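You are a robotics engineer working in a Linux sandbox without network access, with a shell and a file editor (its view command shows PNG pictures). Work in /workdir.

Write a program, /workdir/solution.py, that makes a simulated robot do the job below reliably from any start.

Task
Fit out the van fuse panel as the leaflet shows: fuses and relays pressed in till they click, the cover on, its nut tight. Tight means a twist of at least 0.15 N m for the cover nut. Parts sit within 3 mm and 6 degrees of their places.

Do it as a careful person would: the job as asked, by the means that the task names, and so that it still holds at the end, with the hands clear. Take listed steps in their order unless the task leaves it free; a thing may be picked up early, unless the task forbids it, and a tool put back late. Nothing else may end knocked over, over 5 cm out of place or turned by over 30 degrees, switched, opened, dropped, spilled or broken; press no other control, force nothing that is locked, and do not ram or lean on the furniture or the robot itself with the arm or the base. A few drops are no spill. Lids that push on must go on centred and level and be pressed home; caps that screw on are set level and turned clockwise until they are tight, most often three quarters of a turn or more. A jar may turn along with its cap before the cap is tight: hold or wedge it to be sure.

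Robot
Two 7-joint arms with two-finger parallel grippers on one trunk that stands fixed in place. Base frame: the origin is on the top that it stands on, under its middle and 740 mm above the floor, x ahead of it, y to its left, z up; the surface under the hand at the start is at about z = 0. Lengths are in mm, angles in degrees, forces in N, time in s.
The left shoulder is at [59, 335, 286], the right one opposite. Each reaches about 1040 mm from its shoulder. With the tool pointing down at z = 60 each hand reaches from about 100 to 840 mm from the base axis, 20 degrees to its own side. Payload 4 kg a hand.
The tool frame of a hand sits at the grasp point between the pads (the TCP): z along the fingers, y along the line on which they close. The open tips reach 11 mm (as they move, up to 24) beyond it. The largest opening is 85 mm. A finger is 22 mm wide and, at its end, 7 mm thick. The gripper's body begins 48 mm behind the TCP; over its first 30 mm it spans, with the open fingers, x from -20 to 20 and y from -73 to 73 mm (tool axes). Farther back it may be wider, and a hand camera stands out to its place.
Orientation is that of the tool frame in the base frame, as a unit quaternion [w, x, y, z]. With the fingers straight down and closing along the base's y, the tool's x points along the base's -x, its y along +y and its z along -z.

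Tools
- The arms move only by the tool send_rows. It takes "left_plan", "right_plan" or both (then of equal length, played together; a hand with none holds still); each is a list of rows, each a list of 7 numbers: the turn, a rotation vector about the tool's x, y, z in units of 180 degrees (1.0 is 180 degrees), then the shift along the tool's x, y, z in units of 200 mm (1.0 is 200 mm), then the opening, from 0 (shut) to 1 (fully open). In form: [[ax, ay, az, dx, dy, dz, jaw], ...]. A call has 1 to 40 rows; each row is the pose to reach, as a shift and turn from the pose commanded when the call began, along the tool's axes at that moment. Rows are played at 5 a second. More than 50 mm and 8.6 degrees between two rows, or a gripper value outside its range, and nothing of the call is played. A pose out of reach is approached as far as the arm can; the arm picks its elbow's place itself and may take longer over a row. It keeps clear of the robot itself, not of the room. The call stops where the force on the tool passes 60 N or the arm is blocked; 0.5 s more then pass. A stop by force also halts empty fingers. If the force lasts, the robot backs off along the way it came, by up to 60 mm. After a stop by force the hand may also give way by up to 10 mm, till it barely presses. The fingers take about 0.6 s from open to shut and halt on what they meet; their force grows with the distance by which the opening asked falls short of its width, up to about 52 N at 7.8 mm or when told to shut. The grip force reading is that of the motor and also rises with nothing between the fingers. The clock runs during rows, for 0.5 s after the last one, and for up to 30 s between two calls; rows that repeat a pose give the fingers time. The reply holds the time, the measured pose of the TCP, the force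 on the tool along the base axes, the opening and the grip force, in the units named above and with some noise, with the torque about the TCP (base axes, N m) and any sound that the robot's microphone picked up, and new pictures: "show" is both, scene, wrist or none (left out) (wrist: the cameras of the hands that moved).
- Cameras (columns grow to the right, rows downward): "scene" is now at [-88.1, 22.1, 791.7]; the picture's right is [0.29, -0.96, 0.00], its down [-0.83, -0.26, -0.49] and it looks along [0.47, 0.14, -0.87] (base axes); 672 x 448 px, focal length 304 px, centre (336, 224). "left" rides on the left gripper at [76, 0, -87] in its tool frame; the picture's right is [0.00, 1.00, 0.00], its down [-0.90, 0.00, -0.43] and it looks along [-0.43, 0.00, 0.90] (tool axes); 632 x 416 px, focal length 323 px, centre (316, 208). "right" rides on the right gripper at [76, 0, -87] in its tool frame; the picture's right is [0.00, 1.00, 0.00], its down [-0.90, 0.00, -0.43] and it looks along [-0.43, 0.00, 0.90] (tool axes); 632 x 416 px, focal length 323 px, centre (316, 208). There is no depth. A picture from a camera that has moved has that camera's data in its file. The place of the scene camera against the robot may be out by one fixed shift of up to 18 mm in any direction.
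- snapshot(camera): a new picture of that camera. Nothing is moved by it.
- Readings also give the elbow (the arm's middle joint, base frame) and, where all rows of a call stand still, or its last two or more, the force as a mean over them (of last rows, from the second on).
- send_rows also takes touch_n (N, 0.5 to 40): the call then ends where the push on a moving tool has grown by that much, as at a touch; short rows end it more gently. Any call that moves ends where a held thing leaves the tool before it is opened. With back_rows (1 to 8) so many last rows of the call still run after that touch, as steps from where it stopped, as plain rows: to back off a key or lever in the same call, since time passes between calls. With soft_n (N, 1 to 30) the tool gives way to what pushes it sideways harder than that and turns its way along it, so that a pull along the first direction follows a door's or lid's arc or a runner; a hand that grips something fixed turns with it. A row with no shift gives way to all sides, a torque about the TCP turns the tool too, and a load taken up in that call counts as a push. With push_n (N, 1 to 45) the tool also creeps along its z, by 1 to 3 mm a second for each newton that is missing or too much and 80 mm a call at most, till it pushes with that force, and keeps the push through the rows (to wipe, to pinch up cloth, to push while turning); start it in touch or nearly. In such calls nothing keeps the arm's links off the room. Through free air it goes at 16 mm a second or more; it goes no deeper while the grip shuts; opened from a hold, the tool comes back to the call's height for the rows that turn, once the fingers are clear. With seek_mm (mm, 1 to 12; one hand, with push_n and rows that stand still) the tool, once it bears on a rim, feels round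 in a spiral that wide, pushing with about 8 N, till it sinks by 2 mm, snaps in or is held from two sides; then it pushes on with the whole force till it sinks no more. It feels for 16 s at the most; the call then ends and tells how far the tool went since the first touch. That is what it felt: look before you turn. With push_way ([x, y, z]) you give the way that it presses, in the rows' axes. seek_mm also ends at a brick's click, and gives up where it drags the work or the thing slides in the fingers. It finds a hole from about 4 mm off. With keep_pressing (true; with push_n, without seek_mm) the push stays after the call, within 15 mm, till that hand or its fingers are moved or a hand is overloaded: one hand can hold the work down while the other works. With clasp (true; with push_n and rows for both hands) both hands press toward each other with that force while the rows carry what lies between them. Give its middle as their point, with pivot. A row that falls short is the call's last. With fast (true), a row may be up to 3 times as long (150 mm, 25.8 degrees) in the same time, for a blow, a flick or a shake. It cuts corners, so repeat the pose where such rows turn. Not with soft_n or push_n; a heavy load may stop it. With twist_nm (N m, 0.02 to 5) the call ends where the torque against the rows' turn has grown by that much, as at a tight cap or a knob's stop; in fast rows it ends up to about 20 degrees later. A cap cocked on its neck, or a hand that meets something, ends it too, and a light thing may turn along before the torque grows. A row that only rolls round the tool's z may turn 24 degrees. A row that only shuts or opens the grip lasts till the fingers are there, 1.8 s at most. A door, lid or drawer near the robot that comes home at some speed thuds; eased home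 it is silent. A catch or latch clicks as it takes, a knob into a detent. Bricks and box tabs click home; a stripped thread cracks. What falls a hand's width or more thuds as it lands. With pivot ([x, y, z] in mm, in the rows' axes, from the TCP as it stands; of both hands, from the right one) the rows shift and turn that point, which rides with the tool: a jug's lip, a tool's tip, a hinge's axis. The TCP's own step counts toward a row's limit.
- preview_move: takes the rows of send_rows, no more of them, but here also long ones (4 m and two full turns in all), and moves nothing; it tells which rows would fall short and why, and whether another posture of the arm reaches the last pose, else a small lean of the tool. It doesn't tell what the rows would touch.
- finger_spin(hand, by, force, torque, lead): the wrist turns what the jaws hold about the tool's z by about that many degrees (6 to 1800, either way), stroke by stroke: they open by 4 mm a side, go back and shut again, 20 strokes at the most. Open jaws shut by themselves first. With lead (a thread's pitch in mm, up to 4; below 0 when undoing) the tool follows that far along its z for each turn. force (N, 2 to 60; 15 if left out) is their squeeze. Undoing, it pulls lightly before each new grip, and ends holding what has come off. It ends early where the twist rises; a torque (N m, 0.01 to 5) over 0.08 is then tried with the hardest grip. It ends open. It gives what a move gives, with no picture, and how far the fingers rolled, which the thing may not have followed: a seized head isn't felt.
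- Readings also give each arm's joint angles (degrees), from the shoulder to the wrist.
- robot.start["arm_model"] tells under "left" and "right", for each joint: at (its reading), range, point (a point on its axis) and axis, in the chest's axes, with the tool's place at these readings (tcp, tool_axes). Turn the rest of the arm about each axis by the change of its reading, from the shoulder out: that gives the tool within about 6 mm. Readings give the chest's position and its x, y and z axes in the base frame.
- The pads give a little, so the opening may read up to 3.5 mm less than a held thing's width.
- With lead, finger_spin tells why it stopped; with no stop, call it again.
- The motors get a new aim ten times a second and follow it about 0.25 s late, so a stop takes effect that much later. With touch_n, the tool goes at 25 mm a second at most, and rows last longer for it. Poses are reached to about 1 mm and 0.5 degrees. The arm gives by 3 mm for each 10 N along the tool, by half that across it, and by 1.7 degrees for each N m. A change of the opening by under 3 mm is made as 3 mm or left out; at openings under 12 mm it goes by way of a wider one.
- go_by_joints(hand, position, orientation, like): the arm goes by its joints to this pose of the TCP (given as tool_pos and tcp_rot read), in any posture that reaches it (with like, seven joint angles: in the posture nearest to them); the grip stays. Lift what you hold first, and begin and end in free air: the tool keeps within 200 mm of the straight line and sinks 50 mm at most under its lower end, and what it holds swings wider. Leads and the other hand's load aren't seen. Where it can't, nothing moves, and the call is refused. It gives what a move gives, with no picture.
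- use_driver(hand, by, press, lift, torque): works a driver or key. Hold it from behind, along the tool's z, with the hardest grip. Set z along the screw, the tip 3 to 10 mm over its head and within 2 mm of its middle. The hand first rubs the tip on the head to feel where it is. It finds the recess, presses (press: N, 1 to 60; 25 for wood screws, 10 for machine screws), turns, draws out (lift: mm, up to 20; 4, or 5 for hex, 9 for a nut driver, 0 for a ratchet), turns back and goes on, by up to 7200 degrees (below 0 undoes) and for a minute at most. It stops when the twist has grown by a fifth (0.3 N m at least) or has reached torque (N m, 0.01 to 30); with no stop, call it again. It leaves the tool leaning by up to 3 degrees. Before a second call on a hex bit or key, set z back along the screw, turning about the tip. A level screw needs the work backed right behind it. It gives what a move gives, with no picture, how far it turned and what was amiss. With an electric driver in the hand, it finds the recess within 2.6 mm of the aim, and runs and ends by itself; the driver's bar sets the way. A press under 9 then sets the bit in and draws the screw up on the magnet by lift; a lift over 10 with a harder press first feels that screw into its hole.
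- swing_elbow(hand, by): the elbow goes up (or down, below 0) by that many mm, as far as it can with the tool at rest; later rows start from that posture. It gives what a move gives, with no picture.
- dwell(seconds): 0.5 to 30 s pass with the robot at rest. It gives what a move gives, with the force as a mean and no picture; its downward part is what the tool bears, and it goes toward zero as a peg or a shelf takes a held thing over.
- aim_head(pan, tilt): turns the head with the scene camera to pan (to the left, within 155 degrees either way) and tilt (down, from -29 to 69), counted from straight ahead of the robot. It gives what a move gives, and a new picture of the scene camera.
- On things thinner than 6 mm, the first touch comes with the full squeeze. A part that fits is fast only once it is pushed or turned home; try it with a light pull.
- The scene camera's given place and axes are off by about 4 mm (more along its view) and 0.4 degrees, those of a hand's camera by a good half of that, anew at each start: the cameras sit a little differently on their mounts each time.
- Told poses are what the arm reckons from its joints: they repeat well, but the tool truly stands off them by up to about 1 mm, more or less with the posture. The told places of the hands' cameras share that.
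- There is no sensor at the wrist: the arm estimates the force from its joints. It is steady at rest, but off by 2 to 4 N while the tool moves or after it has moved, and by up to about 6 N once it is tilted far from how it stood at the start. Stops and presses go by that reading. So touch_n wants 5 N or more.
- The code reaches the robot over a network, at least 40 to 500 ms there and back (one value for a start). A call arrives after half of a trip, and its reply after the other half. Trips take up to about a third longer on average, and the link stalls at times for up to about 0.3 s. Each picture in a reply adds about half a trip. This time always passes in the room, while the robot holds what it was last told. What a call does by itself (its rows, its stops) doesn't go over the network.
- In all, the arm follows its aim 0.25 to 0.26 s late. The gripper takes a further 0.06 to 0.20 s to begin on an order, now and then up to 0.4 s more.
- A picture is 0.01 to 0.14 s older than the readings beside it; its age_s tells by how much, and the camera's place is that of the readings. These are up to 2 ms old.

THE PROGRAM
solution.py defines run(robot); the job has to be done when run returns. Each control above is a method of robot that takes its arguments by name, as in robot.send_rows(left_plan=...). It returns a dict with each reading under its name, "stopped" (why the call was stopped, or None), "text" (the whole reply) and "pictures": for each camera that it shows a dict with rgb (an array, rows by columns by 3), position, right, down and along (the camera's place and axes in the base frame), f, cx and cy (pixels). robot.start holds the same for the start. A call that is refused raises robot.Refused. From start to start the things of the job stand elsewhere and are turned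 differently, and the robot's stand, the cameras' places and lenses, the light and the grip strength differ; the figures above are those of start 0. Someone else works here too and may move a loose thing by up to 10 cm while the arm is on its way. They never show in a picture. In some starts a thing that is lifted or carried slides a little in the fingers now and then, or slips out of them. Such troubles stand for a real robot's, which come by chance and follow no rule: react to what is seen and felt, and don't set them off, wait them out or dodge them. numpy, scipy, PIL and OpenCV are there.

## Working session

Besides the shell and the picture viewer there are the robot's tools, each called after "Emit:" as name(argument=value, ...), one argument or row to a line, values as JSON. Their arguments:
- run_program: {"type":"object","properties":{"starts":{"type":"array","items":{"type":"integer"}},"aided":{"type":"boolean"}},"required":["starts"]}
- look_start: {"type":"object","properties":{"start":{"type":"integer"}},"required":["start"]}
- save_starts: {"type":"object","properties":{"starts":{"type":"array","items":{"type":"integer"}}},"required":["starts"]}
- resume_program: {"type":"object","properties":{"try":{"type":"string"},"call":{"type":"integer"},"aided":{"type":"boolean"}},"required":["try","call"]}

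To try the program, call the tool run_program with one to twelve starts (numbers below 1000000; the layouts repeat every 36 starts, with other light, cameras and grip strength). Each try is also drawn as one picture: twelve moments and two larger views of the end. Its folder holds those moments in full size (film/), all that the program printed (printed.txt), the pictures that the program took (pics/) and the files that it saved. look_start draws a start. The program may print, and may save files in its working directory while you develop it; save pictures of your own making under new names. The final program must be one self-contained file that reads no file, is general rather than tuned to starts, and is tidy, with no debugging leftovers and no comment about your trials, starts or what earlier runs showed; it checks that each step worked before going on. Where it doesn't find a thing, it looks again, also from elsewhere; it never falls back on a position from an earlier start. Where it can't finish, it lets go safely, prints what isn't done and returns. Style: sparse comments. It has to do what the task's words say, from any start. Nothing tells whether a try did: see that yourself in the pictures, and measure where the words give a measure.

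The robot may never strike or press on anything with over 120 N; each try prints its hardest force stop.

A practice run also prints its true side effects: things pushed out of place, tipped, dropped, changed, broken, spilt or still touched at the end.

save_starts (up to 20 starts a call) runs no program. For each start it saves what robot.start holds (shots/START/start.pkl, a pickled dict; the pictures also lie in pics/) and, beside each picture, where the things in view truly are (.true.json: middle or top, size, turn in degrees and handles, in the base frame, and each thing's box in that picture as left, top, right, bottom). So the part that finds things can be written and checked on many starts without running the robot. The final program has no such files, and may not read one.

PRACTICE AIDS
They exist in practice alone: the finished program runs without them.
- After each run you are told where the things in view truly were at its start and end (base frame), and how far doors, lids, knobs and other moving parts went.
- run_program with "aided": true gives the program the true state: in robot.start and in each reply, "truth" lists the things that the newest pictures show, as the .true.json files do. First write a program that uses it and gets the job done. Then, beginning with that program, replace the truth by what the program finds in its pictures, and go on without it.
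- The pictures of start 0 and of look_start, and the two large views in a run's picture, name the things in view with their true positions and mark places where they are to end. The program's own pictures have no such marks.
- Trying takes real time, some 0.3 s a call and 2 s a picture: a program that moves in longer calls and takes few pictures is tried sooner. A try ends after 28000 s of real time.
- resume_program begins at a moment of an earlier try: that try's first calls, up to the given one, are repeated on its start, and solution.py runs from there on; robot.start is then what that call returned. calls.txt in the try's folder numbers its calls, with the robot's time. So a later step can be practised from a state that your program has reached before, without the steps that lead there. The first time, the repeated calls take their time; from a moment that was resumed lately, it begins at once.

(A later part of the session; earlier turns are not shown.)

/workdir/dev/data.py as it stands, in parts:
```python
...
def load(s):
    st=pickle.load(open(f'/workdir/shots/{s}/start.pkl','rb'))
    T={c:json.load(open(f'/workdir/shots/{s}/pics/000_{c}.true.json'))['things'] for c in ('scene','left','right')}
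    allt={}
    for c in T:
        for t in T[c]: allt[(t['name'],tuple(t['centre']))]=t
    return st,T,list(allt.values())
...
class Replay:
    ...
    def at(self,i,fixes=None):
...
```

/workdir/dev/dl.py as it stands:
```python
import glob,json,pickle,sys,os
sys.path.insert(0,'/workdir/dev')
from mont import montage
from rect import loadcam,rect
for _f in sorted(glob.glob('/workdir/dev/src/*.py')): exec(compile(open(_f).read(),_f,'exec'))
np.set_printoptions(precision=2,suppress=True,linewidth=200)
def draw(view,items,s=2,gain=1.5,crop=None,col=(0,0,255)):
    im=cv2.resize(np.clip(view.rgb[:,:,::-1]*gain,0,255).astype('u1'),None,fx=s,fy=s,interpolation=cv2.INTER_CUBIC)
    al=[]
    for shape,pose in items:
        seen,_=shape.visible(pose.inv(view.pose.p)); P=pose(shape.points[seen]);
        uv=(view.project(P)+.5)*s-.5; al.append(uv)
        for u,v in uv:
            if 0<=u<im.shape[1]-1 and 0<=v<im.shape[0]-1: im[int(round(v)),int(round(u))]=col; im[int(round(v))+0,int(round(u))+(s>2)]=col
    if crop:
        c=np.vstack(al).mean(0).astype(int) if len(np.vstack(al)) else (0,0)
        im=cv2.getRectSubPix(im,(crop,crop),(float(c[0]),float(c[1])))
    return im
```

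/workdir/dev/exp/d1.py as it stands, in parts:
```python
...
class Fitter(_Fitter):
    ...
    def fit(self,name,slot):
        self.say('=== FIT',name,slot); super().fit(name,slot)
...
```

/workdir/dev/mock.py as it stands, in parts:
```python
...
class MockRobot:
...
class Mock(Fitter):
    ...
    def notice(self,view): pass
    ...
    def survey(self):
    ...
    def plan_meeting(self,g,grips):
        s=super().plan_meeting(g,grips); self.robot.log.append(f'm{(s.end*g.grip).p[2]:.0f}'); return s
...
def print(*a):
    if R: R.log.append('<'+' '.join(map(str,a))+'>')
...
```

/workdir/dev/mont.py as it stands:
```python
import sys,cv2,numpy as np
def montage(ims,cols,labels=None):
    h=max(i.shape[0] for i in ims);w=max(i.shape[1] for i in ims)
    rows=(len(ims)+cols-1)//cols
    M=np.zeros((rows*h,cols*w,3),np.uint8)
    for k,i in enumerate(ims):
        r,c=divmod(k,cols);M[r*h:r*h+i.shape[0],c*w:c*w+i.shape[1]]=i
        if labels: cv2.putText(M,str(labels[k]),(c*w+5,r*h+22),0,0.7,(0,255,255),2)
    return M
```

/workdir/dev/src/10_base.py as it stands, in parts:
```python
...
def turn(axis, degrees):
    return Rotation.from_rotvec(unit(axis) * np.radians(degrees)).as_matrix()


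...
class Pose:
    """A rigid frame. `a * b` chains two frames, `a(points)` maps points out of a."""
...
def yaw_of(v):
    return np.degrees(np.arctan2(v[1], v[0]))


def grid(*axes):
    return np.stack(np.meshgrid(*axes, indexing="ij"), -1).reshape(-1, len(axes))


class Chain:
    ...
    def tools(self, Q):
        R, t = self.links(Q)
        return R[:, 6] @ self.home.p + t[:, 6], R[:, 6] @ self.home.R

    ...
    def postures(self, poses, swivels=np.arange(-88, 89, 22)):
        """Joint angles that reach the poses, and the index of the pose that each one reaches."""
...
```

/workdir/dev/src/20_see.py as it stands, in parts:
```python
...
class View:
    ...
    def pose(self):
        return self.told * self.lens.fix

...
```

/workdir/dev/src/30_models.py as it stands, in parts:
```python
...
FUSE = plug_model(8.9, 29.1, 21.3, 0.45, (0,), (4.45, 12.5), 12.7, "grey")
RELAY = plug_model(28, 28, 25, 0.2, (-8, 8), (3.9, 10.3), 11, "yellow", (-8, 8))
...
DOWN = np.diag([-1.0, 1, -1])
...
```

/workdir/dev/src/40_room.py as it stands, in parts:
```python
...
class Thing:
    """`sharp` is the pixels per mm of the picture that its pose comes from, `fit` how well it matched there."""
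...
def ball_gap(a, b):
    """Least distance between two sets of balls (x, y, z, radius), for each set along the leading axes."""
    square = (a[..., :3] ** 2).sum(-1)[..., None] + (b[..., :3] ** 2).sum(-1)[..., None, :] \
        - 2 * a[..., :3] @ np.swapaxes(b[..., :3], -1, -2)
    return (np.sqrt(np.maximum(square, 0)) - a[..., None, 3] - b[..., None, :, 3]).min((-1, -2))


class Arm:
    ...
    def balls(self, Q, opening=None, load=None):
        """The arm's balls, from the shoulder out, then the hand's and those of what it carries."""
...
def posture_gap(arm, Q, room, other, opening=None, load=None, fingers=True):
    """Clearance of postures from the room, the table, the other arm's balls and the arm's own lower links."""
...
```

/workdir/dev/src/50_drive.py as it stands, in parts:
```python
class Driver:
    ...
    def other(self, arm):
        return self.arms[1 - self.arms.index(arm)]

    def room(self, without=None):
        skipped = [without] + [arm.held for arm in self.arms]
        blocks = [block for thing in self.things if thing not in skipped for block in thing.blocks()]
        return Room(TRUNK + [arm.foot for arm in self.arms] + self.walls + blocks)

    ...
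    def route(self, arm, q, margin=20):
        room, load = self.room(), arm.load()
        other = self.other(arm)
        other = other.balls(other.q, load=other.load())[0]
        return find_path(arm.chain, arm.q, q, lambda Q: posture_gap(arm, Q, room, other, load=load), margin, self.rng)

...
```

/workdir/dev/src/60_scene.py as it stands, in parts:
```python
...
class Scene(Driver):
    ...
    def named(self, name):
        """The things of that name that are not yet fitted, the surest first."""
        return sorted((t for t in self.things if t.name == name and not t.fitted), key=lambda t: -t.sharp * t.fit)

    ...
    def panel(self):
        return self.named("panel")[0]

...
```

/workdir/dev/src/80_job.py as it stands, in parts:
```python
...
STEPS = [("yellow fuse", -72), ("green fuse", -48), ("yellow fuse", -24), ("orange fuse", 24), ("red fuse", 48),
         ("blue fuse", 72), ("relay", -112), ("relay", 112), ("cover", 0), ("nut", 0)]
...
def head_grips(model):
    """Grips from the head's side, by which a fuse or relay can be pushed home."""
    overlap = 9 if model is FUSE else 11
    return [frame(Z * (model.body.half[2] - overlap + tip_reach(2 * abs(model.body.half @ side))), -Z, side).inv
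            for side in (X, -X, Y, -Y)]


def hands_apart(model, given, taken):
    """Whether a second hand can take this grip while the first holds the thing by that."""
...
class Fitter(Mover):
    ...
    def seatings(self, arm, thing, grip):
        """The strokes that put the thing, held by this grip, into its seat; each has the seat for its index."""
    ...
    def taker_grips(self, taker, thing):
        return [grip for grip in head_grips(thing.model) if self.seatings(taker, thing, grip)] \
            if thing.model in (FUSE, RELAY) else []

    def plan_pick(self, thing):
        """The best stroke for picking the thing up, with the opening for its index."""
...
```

View /workdir/view/a.png

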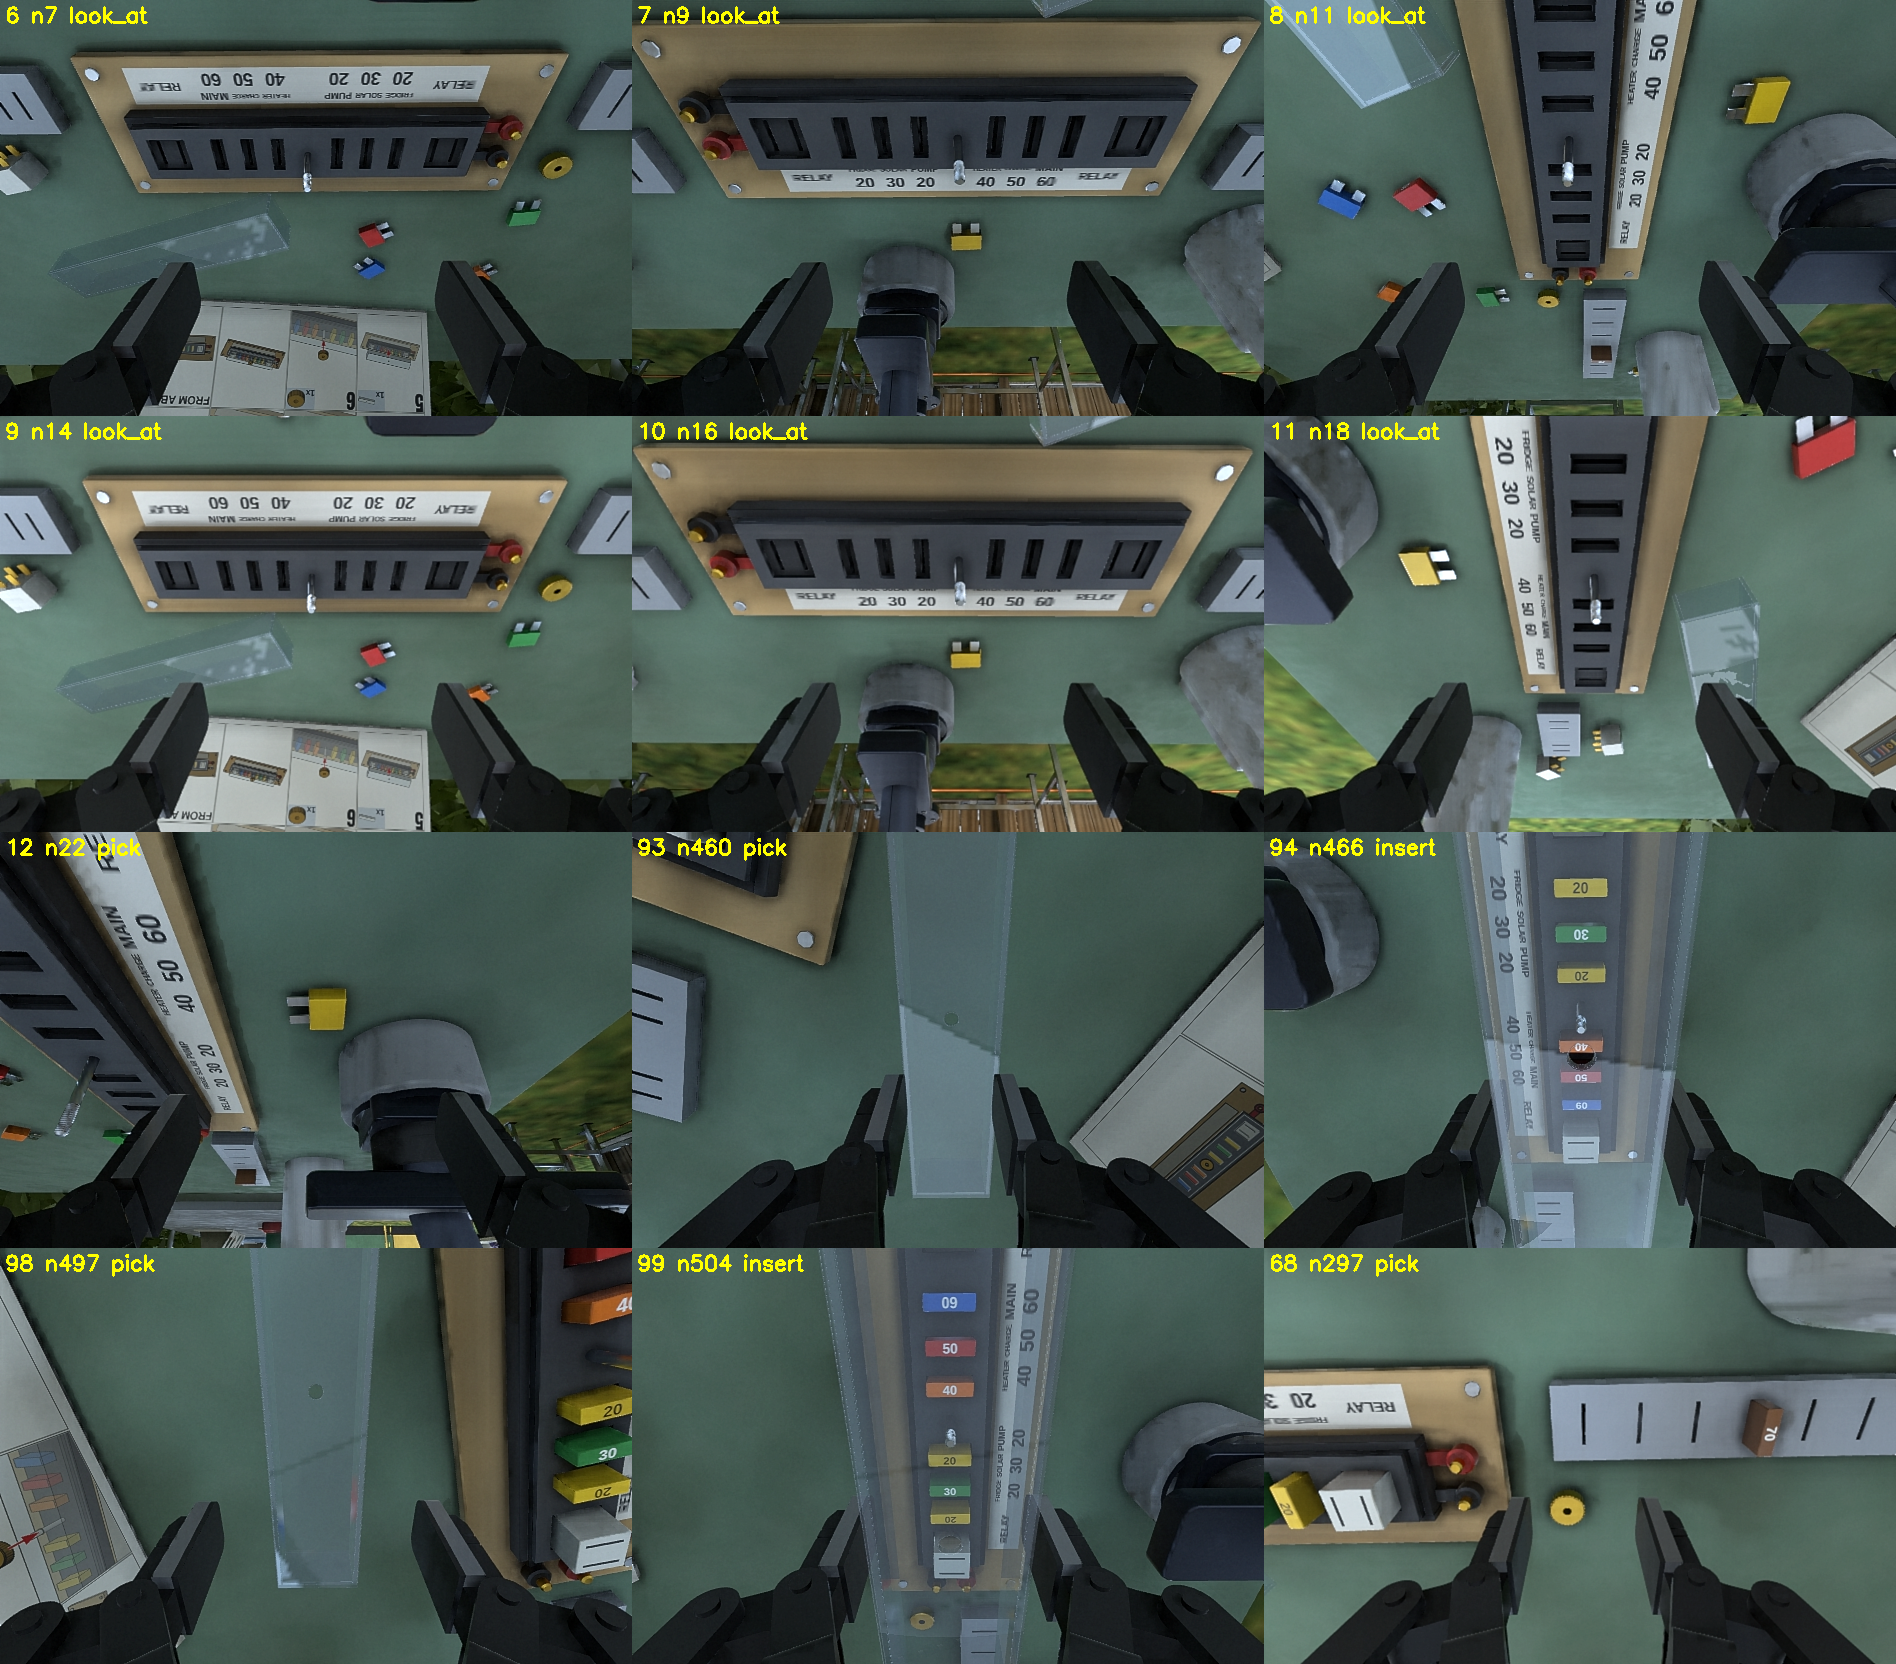

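```bash
cd /workdir/dev; export OMP_NUM_THREADS=1 OPENBLAS_NUM_THREADS=1; cat /tmp/mock1.txt | tail -n +23 | cut -c1-600; pgrep -f mock.py; cat > c15.py <<'EOF'
from data import *
R=Replay('019')
i=[i for i,r in enumerate(R.rec) if r['n']==115][0]
v=R.at(i); D=R.D; D.notice(v); t=D.named('yellow fuse')[0]; plan=D.plan_pick(t); a=plan.arm
a.q=plan.q_start; a.pose=plan.start; a.held=t; a.grip=plan.end.inv*t.pose; a.width=28.7
print('q',a.q,a.pose.p,'other',D.other(a).q,D.other(a).pose.p)
grips=[g for g in D.taker_grips(D.other(a),t) if hands_apart(t.model,a.grip,g)]
give=D.plan_meeting(a,grips); print(give.q_end,give.end.p)
path=D.route(a,give.q_end)
for p,q in zip(path,path[1:]):
    Q=np.linspace(p,q,9); print(np.c_[Q,a.chain.tools(Q)[0],posture_gap(a,Q,D.room(),None)].round(0))
EOF
python3 c15.py; sed -n 117,126p ../runs/019_start3/calls.txt
```

```text
22 cpu 148s sim 1069s calls 609 pics 111 SHORT left slack -26 p p | yel L0/t0/w14 iL8 p | gre p R30/t0/w14 m150 iL21 p | yel p R30/t0/w14 m150 iL22 p | ora p R30/t0/w14 m150 iL56 p | red p R260/t0/w14 PUT R260/t0/w14 PUT R260/t0/w14 PUT R260/t0/w14 PUT R260/t0/w14 PUT R260/t0/w14 PUT R260/t0/w14 PUT R260/t0/w14 PUT R260/t0/w14 PUT R260/t0/w14 PUT R260/t0/w14 PUT R260/t0/w14 PUT R260/t0/w14 PUT R260/t0/w14 PUT R260/t0/w14 PUT STUCK(the red fuse couldn't be fitted) | blu R260/t0/w14 PUT R260/t0/w14 PUT R260/t0/w14 PUT R260/t0/w14 PUT R260/t0/w14 PUT R260/t0/w14 PUT R260/t0/w14 PUT R260/t0/w14 PU
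23 cpu 20s sim 440s calls 244 pics 31 SHORT left slack -13 p | yel L30/t0/w14 m150 iR45 | gre L44/t15/w14 m150 p iR50 | yel L51/t30/w14 m150 iR56 | ora R30/t0/w14 m150 p iL22 | red p R30/t0/w14 m150 iL17 | blu p R55/t15/w14 m150 iL37 p | rel R40/t15/w14 m150 iL13 | rel R40/t15/w14 m150 iL22 | cov p R10/t15/w14 iR30 | nut R0/t0/w14 iR54 p p p
24 cpu 82s sim 627s calls 353 pics 55 p | yel R95/t15/w6 m150 iL70 | gre L260/t0/w14 PUT L261/t0/w14 PUT L260/t0/w14 PUT L261/t0/w14 PUT L260/t0/w14 PUT L261/t0/w14 PUT L260/t0/w14 PUT L261/t0/w14 PUT L260/t0/w14 PUT L261/t0/w14 PUT L260/t0/w14 PUT L261/t0/w14 PUT L260/t0/w14 PUT L261/t0/w14 PUT L260/t0/w14 PUT STUCK(the green fuse couldn't be fitted) | yel L30/t0/w14 m150 iR31 p | ora L30/t0/w14 m150 p iR26 p | red p L30/t0/w14 m150 iR26 | blu STUCK(hidden) | rel R40/t15/w14 m150 iL39 | rel L83/t30/w14 m150 iR59 p | cov R0/t0/w14 iR15 | nut R21/t30/w14 iR7 p p p
25 cpu 22s sim 374s calls 212 pics 28 p | yel L30/t0/w14 m150 iR24 p | gre L30/t0/w14 m150 p iR21 p | yel STUCK(hidden) | ora L30/t0/w14 m150 p iR22 | red L30/t0/w14 m150 iR19 | blu L42/t15/w14 m150 iR14 p | rel R40/t15/w14 m150 iL16 | rel R49/t15/w14 m150 iL58 | cov p L0/t0/w14 iL38 | nut L0/t0/w14 iL35 p p p
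26 cpu 19s sim 444s calls 240 pics 31 SHORT left slack -12 p p | yel R30/t0/w14 m150 iL21 | gre p R83/t15/w14 m150 iL15 p | yel p R30/t0/w14 m150 iL18 p | ora p R51/t30/w14 m150 iL25 p | red p R52/t30/w14 m150 iL25 | blu p R30/t0/w14 m150 iL23 p | rel R32/t0/w14 m150 p iL17 p | rel R40/t15/w14 m150 p iL33 p | cov L0/t0/w14 iL7 | nut L0/t0/w14 iL13 p p p
27 cpu 26s sim 380s calls 208 pics 28 p | yel L40/t15/w14 m150 p iR23 p | gre L30/t0/w14 m150 p iR20 p | yel STUCK(hidden) | ora L30/t0/w14 m150 p iR18 p | red L30/t0/w14 m150 p iR13 p | blu L30/t0/w14 m150 iR14 | rel p R30/t0/w14 m150 iL8 | rel L76/t15/w14 m150 iR14 | cov p R0/t0/w14 iR9 | nut R0/t0/w14 iR4 p p
28 cpu 19s sim 457s calls 246 pics 33 SHORT left slack -5 p p | yel R30/t0/w14 m150 iL18 p | gre p R30/t0/w14 m150 iL18 p | yel L298/t30/w14 PUT p R30/t0/w14 m150 iL18 | ora p R40/t15/w14 m150 iL25 p | red p R30/t0/w14 m150 iL28 p | blu p R30/t0/w14 m150 iL55 p | rel L51/t30/w14 m150 iR61 | rel R68/t30/w14 m150 p iL26 p | cov L10/t15/w14 iL13 | nut L0/t0/w14 iL12 p p p
29 cpu 18s sim 446s calls 243 pics 33 p p | yel L62/t30/w14 m150 iR19 | gre L32/t0/w14 m150 iR15 | yel R352/t15/w14 PUT p p L30/t0/w14 m150 iR18 | ora p R51/t30/w14 m150 iL56 | red p R30/t0/w14 m150 iL45 | blu p R30/t0/w14 m150 iL31 p | rel L51/t30/w14 m150 iR22 | rel R47/t15/w14 m150 p iL18 | cov p R10/t15/w14 iR15 | nut L10/t15/w14 iL19 p p p p
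30 cpu 15s sim 373s calls 202 pics 28 p | yel p R30/t0/w14 m150 iL17 p | gre L30/t0/w14 m150 iR34 p | yel p L40/t15/w14 m150 iR45 | ora p R30/t0/w14 m150 iL16 | red p R30/t0/w14 m150 iL24 p | blu p R30/t0/w14 m150 iL25 | rel p L40/t15/w14 m150 iR7 | rel STUCK(hidden) | cov R0/t0/w14 iR50 | nut R0/t0/w14 iR41 p p p
31 cpu 82s sim 660s calls 358 pics 58 SHORT left slack -6 p p | yel R30/t0/w14 m150 iL15 p | gre p R52/t0/w14 m150 iL19 p | yel R51/t30/w14 m150 p iL20 p | ora p R43/t15/w14 m150 iL20 p | red p R30/t0/w14 m150 iL21 p | blu p R30/t0/w14 m150 iL23 p | rel R42/t15/w14 m150 p iL16 p | rel R270/t15/w14 PUT p R260/t0/w14 PUT R260/t0/w14 PUT R260/t0/w14 PUT R260/t0/w14 PUT R260/t0/w14 PUT R260/t0/w14 PUT R260/t0/w14 PUT R260/t0/w14 PUT R260/t0/w14 PUT R260/t0/w14 PUT R260/t0/w14 PUT R260/t0/w14 PUT R260/t0/w14 PUT R260/t0/w14 PUT STUCK(the relay couldn't be fitted) | cov R10/t15/w14 iR58 | nut p L49/
32 cpu 16s sim 420s calls 233 pics 31 SHORT left slack -5 SHORT right slack -4 p | yel R30/t0/w14 m150 iL9 p | gre L30/t0/w14 m150 iR11 p | yel p L51/t30/w14 m150 iR10 p | ora L30/t0/w14 m150 p iR11 | red R40/t15/w14 m150 iL16 | blu R51/t30/w14 m150 iL21 | rel p L30/t0/w14 m150 iR10 | rel p R36/t0/w14 m150 iL27 | cov p R0/t0/w14 iR9 | nut L0/t0/w14 iL6 p p p
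33 cpu 21s sim 411s calls 220 pics 31 p | yel p L30/t0/w14 m150 iR27 p | gre L30/t0/w14 m150 p iR21 p | yel L40/t15/w14 m150 p iR19 p | ora L40/t15/w14 m150 p iR17 p | red R40/t15/w14 m150 iL52 | blu L44/t15/w14 m150 iR15 p | rel R51/t15/w14 m150 iL9 | rel R70/t30/w14 m150 iL65 | cov p L0/t0/w14 iL45 | nut L0/t0/w14 iL41 p p p
34 cpu 80s sim 687s calls 378 pics 60 SHORT left slack -4 p p | yel R30/t0/w14 m150 iL19 | gre p R31/t0/w14 m150 iL23 p | yel p L281/t30/w14 PUT p R30/t0/w14 m150 iL26 p | ora p R30/t0/w14 m150 iL26 p | red p R30/t0/w14 m150 iL38 p | blu p R33/t0/w14 m150 iL27 p | rel p R45/t15/w14 m150 iL16 | rel p L270/t15/w14 PUT L260/t0/w14 PUT L260/t0/w14 PUT L260/t0/w14 PUT L260/t0/w14 PUT L260/t0/w14 PUT L260/t0/w14 PUT L260/t0/w14 PUT L260/t0/w14 PUT L260/t0/w14 PUT L260/t0/w14 PUT L260/t0/w14 PUT L260/t0/w14 PUT L260/t0/w14 PUT L260/t0/w14 PUT STUCK(the relay couldn't be fitted) | cov L0/t0/w14 iL5 | 
35 cpu 20s sim 476s calls 257 pics 31 SHORT left slack -8 p p | yel L40/t15/w14 m150 iR91 | gre R30/t0/w14 m150 iL16 p | yel p R69/t15/w14 m150 iL21 p | ora p R30/t0/w14 m150 iL23 p | red p R30/t0/w14 m150 iL24 p | blu p R30/t0/w14 m150 iL46 p | rel p L41/t15/w14 m150 iR45 p | rel R41/t15/w14 m150 iL30 p | cov L0/t0/w14 iL5 | nut p R10/t15/w14 iR43 p <no way for the right arm; trying again> iR54 p p p p
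q [ 149.93  -45.56 -146.84  120.97   -7.86   62.56 -150.63] [133.5  469.07  82.23] other [-134.1   38.8  -79.   108.6   27.5   80.9  134.2] [  99.7 -600.3  213.5]
[ 14.79  55.32  -2.76 115.24  75.68 -75.3   -8.72] [440.   -90.38 162.15]
[[ 150.  -46. -147.  121.   -8.   63. -151.  134.  469.   82.   37.]
 [ 136.  -38. -143.  111.   -2.   60. -143.  103.  616.  110.   37.]
 [ 122.  -31. -139.  101.    3.   57. -136.    2.  738.  187.   37.]
 [ 108.  -23. -136.   91.    9.   55. -129. -156.  792.  307.   37.]
 [  94.  -16. -132.   80.   15.   52. -122. -330.  746.  458.   37.]
 [  81.   -9. -128.   70.   20.   49. -114. -461.  594.  624.   37.]
 [  67.   -1. -124.   60.   26.   47. -107. -497.  368.  786.   37.]
 [  53.    6. -120.   50.   32.   44. -100. -405.  124.  925.   37.]
 [  39.   13. -117.   40.   37.   42.  -93. -186.  -67. 1026.   37.]]
[[  39.   13. -117.   40.   37.   42.  -93. -186.  -67. 1026.   37.]
 [  36.   19. -102.   49.   42.   27.  -82.  -77. -201.  984.   37.]
 [  33.   24.  -88.   59.   47.   12.  -72.   46. -302.  906.   37.]
 [  30.   29.  -74.   68.   52.   -2.  -61.  168. -365.  795.   37.]
 [  27.   34.  -60.   78.   56.  -17.  -51.  280. -385.  657.   37.]
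 [  24.   40.  -45.   87.   61.  -31.  -40.  369. -360.  507.   37.]
 [  21.   45.  -31.   96.   66.  -46.  -30.  426. -292.  362.   37.]
 [  18.   50.  -17.  106.   71.  -61.  -19.  447. -196.  242.   37.]
 [  15.   55.   -3.  115.   76.  -75.   -9.  440.  -90.  162.   37.]]
117 269.9 s send_rows
118 271.6 s send_rows
119 274.2 s send_rows
120 279.4 s go_by_joints
121 282.3 s go_by_joints
122 287.4 s go_by_joints
123 292.9 s go_by_joints
124 296.8 s go_by_joints
125 296.9 s snapshot
126 298.9 s send_rows
```

```bash
cd /workdir/dev; export OMP_NUM_THREADS=1 OPENBLAS_NUM_THREADS=1; cat > c16.py <<'EOF'
from mock import *
for s in range(36):
    R=MockRobot(s); F=Mock(R); R.F=F
    F.look_at=lambda *a:None; F.move=lambda *a:None
    F.survey(); P=F.panel.pose
    L=[t for t in F.things if t.name=='leaflet'][0]
    out=[]
    for name,x in STEPS[:8]:
        F.slot=x; m=RELAY if name=='relay' else FUSE; t=Thing(name,m,Pose())
        c=[min([k.cost for g in head_grips(m) for k in F.seatings(a,t,g)],default=999) for a in F.arms]
        out.append('/'.join('--' if k>900 else f'{k:2.0f}' for k in c))
    print(f'{s:2d}',P.p[:2].round(),f'{yaw_of(P.R[:,0]):4.0f}',' | '.join(out),'leaf',L.pose.p[:2].round(),F.arms[0].chain.points[0,:2].round(),F.arms[1].chain.points[0,:2].round())
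EOF
python3 c16.py
```

```text
(no output)
```

```bash
cd /workdir/dev; export OMP_NUM_THREADS=1 OPENBLAS_NUM_THREADS=1; sed -i "s/    print(f'{s:2d}'/    builtins.print(f'{s:2d}'/" c16.py; python3 c16.py
```

```text
 0 [315. 251.] -135 26/17 | 35/13 | 44/12 | 57/10 | 61/ 6 | 70/ 6 | 13/-- | 74/ 6 leaf [556. -14.] [ 60. 330.] [  60. -330.]
 1 [ 195. -150.]  -90 11/32 | 11/43 | 13/55 | 13/-- | 13/-- | 14/-- | 12/14 | 20/-- leaf [ 536. -124.] [ 60. 330.] [  60. -330.]
 2 [315. 251.] -135 21/18 | 30/14 | 39/13 | 51/11 | 55/ 7 | 69/ 7 |  9/-- | 73/ 6 leaf [679. 105.] [ 60. 330.] [  60. -330.]
 3 [195. -50.]  -90 13/13 | 13/13 | 13/14 | 13/32 | 11/42 | 11/53 | 27/14 | 12/-- leaf [581. -92.] [ 60. 330.] [  60. -330.]
 4 [315. 251.] -135 23/21 | 32/20 | 41/21 | 54/24 | 58/26 | 67/27 | 10/-- | 69/29 leaf [649.  25.] [ 60. 330.] [  60. -330.]
 5 [300.  55.] -180 21/ 8 | 20/ 8 | 21/10 | 20/11 | 19/10 | 25/11 | 21/ 7 | 33/12 leaf [ 412. -344.] [ 60. 330.] [  60. -330.]
 6 [ 245. -200.]  -90 11/39 | 11/48 | 13/58 | 14/-- | 14/-- | 15/-- | 10/22 | 17/-- leaf [ 611. -103.] [ 60. 330.] [  60. -330.]
 7 [300.  55.] -180 14/ 7 | 15/ 8 | 17/10 | 18/11 | 17/10 | 21/10 | 13/ 6 | 32/11 leaf [ 366. -330.] [ 60. 330.] [  60. -330.]
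 8 [ 195. -150.]  -90 14/43 | 13/54 | 14/66 | 12/-- | 11/-- | 11/-- | 15/24 | 18/-- leaf [538. -26.] [ 60. 330.] [  60. -330.]
 9 [315. 251.] -135 27/15 | 36/12 | 45/12 | 58/11 | 62/ 7 | 73/ 7 | 13/-- | 78/ 7 leaf [564.  -1.] [ 60. 330.] [  60. -330.]
10 [ 245. -150.]  -90 13/18 | 14/28 | 15/39 | 17/57 | 17/-- | 18/-- | 12/15 | 20/-- leaf [ 617. -146.] [ 60. 330.] [  60. -330.]
11 [ 249. -244.]  -90 11/65 | 10/-- | 11/-- | 12/-- | 11/-- | 12/-- | 11/50 | --/-- leaf [ 626. -157.] [ 60. 330.] [  60. -330.]
12 [315. 251.] -135 25/41 | 33/41 | 42/42 | 56/46 | 59/48 | 70/49 | 11/-- | 72/52 leaf [627.  36.] [ 60. 330.] [  60. -330.]
13 [314. 251.] -135 25/16 | 34/13 | 43/12 | 56/10 | 60/ 6 | 69/ 5 | 12/-- | 74/ 5 leaf [532. -27.] [ 60. 330.] [  60. -330.]
14 [315. 251.] -135 23/15 | 31/12 | 40/12 | 53/11 | 57/ 8 | 68/ 7 | 10/-- | 70/ 8 leaf [646. 104.] [ 60. 330.] [  60. -330.]
15 [314. 251.] -135 23/14 | 31/12 | 40/12 | 53/11 | 56/ 8 | 69/ 7 | 10/-- | 71/ 8 leaf [605. -18.] [ 60. 330.] [  60. -330.]
16 [ 184. -129.]  -90 15/37 | 14/49 | 14/61 | 13/-- | 11/-- | 11/-- | 16/22 | 17/-- leaf [ 581. -102.] [ 60. 330.] [  60. -330.]
17 [ 245. -200.]  -90 10/50 | 10/59 | 11/85 | 11/-- | 10/-- | 10/-- | 11/33 | 11/-- leaf [ 631. -154.] [ 60. 330.] [  60. -330.]
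18 [ 245. -199.]  -90 11/50 | 11/57 | 12/88 | 12/-- | 11/-- | 12/-- | 12/35 | 13/-- leaf [ 631. -158.] [ 60. 330.] [  60. -330.]
19 [ 245. -200.]  -90 12/49 | 11/58 | 11/82 | 10/-- |  9/-- |  9/-- | 14/32 |  9/-- leaf [ 636. -268.] [ 60. 330.] [  60. -330.]
20 [ 245. -200.]  -90 12/51 | 11/56 | 12/87 | 12/-- | 11/-- | 11/-- | 12/35 | 13/-- leaf [ 643. -167.] [ 60. 330.] [  60. -330.]
21 [315. 251.] -135 25/17 | 33/12 | 42/11 | 56/10 | 60/ 6 | 66/ 6 | 11/-- | 71/ 6 leaf [626.  18.] [ 60. 330.] [  60. -330.]
22 [ 176. -252.]  -90 13/-- | 12/-- | 12/-- | 19/-- | --/-- | --/-- | 15/-- | --/-- leaf [ 572. -319.] [ 60. 330.] [  60. -330.]
23 [ 245. -200.]  -90 11/45 | 10/53 | 11/71 | 11/-- |  9/-- |  9/-- | 12/29 | 10/-- leaf [ 601. -288.] [ 60. 330.] [  60. -330.]
24 [244. 322.] -135 76/-- | --/-- | --/17 | --/12 | --/ 9 | --/ 9 | 41/-- | --/ 9 leaf [512.  32.] [ 60. 330.] [  60. -330.]
25 [315. 251.] -135 24/16 | 33/12 | 42/12 | 55/11 | 59/ 7 | 71/ 7 | 11/-- | 74/ 7 leaf [633.   4.] [ 60. 330.] [  60. -330.]
26 [ 212. -234.]  -90 12/-- | 12/-- | 12/-- | 16/-- | 17/-- | 17/-- | 14/52 | 18/-- leaf [ 569. -321.] [ 60. 330.] [  60. -330.]
27 [314. 251.] -135 24/16 | 32/13 | 41/12 | 53/11 | 57/ 7 | 69/ 6 | 10/-- | 74/ 6 leaf [684.  77.] [ 60. 330.] [  60. -330.]
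28 [ 194. -237.]  -90 12/-- | 12/-- | 13/-- | 19/-- | 17/-- | 18/-- | 12/68 | 19/-- leaf [ 591. -203.] [ 60. 330.] [  60. -330.]
29 [195. 150.]  -90 --/ 8 | --/ 8 | --/ 9 | 68/ 9 | 56/ 8 | 44/ 8 | --/16 | 24/ 9 leaf [573.  58.] [ 60. 330.] [  60. -330.]
30 [ 245. -150.]  -90 12/27 | 11/37 | 12/48 | 13/80 | 11/-- | 12/-- | 14/18 | 12/-- leaf [ 628. -101.] [ 60. 330.] [  60. -330.]
31 [ 245. -250.]  -90 14/72 | 12/-- | 12/-- | 11/-- |  9/-- | 10/-- | 15/52 | --/-- leaf [ 649. -185.] [ 60. 330.] [  60. -330.]
32 [307.  61.]  180 24/26 | 24/26 | 25/28 | 24/30 | 23/30 | 30/30 | 25/24 | 38/31 leaf [ 413. -307.] [ 60. 330.] [  60. -330.]
33 [315. 251.] -135 25/19 | 34/14 | 43/13 | 56/11 | 60/ 8 | 66/ 7 | 12/-- | 69/ 7 leaf [620.  15.] [ 60. 330.] [  60. -330.]
34 [ 205. -260.]  -90 12/-- | 12/-- | 14/-- | 20/-- | 19/-- | 20/-- | 12/-- | --/-- leaf [ 560. -179.] [ 60. 330.] [  60. -330.]
35 [ 187. -205.]  -90 14/86 | 13/-- | 13/-- | 13/-- | 18/-- | 18/-- | 16/50 | 18/-- leaf [527. -41.] [ 60. 330.] [  60. -330.]
```

```bash
cd /workdir/dev; export OMP_NUM_THREADS=1 OPENBLAS_NUM_THREADS=1; cat > c17.py <<'EOF'
from mock import *
P=builtins.print
for s in (4,12):
    R=MockRobot(s); F=Mock(R); R.F=F
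    F.survey()
    P(s,'table',cv2.minAreaRect(F.table))
    def park(arm,avoid):
        try: Fitter.park(F,arm,avoid)
        except Failed:
            side = np.sign(arm.chain.points[0, 1]); o=F.other(arm)
            poses = [Pose((x, side * y, z), turn(Z, yaw) @ DOWN) for x, y, z, yaw in grid((100, 300, 450), (300, 450, 650), (260, 400), range(0, 360, 90))]
            Q, ix = arm.chain.postures(poses, (-50, -25, 0, 25, 50))
            gap = posture_gap(arm, Q, F.room(), None, load=arm.load())
            apart = ball_gap(arm.balls(Q)[:, 3:], avoid)
            cost = 0.1 * np.abs(Q - arm.q).sum(1) + 5 * np.maximum(0, 50 - gap) + 3 * np.maximum(0, 90 - apart)
            P(arm.name,arm.q,arm.pose.p,'gap now',posture_gap(arm,arm.q,F.room(),None),posture_gap(arm,arm.q,F.room(),o.balls(o.q)[0]),'other',o.q,o.pose.p)
            for k in np.argsort(cost)[:12:3]: P(Q[k],poses[ix[k]].p,gap[k],apart[k])
            raise SystemError
    F.park=park
    try:
        for step in STEPS: F.fit(*step)
    except SystemError: pass
EOF
python3 c17.py
```

```text
4 table ((460.0000305175781, 249.99993896484375), (1088.9444580078125, 834.385986328125), 45.0)
right [ 51.27  71.43 -69.8   34.41  63.16  94.46 -38.41] [348.54 285.04 146.18] gap now [27.68] [27.68] other [-40.5   64.42 -80.15  96.94  65.23  78.15  78.42] [529.08 338.86 104.88]
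[ 59.46  36.41  90.2  100.95 -36.91  81.32 -52.75] [ 450. -300.  260.] 5.522091485831652 174.80025805107596
[ 35.09  37.29  87.4   98.01 -37.67  82.06 -32.28] [ 450. -450.  260.] 3.828459042744271 242.001684235354
[-149.95  -38.49  -95.06   94.82  -38.65   83.08   59.  ] [ 450. -450.  260.] 7.299419013218682 236.8755898227567
[  35.07   37.3    87.38   97.98  -37.68   82.07 -122.28] [ 450. -450.  260.] 3.8369370150000464 242.01494213324224
12 table ((465.0, 254.99993896484375), (1074.80224609375, 834.385986328125), 45.0)
right [ 67.21  62.8  -48.41  35.66  57.03 101.2   58.64] [271.97 275.71 200.54] gap now [8.11] [8.11] other [-101.86   40.53  -84.67   96.1    40.8    81.91  -78.06] [300. 650. 260.]
[ 59.42  36.41  90.21 100.89 -36.9   81.37  37.27] [ 450. -300.  260.] -8.513488685541517 448.7980626683898
[ 35.05  37.29  87.4   97.94 -37.66  82.11  57.73] [ 450. -450.  260.] -10.203863274095454 517.2622133576469
[-149.96  -38.49  -95.05   94.76  -38.63   83.13  -31.02] [ 450. -450.  260.] -6.799849756119869 504.4138740039133
[ 35.04  37.29  87.39  97.94 -37.66  82.11 -32.26] [ 450. -450.  260.] -10.211318467745514 517.2851886272099
```

```bash
cd /workdir/dev; python3 - <<'EOF'
from mont import *
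ims=[cv2.convertScaleAbs(cv2.imread(f'/workdir/shots/{s}/pics/000_scene.png'),alpha=1.3) for s in (4,12,22,24,34,32)]
cv2.imwrite('/workdir/view/a.png',montage(ims,3,['4','12','22','24','34','32']))
EOF
```

```text
(no output)
```

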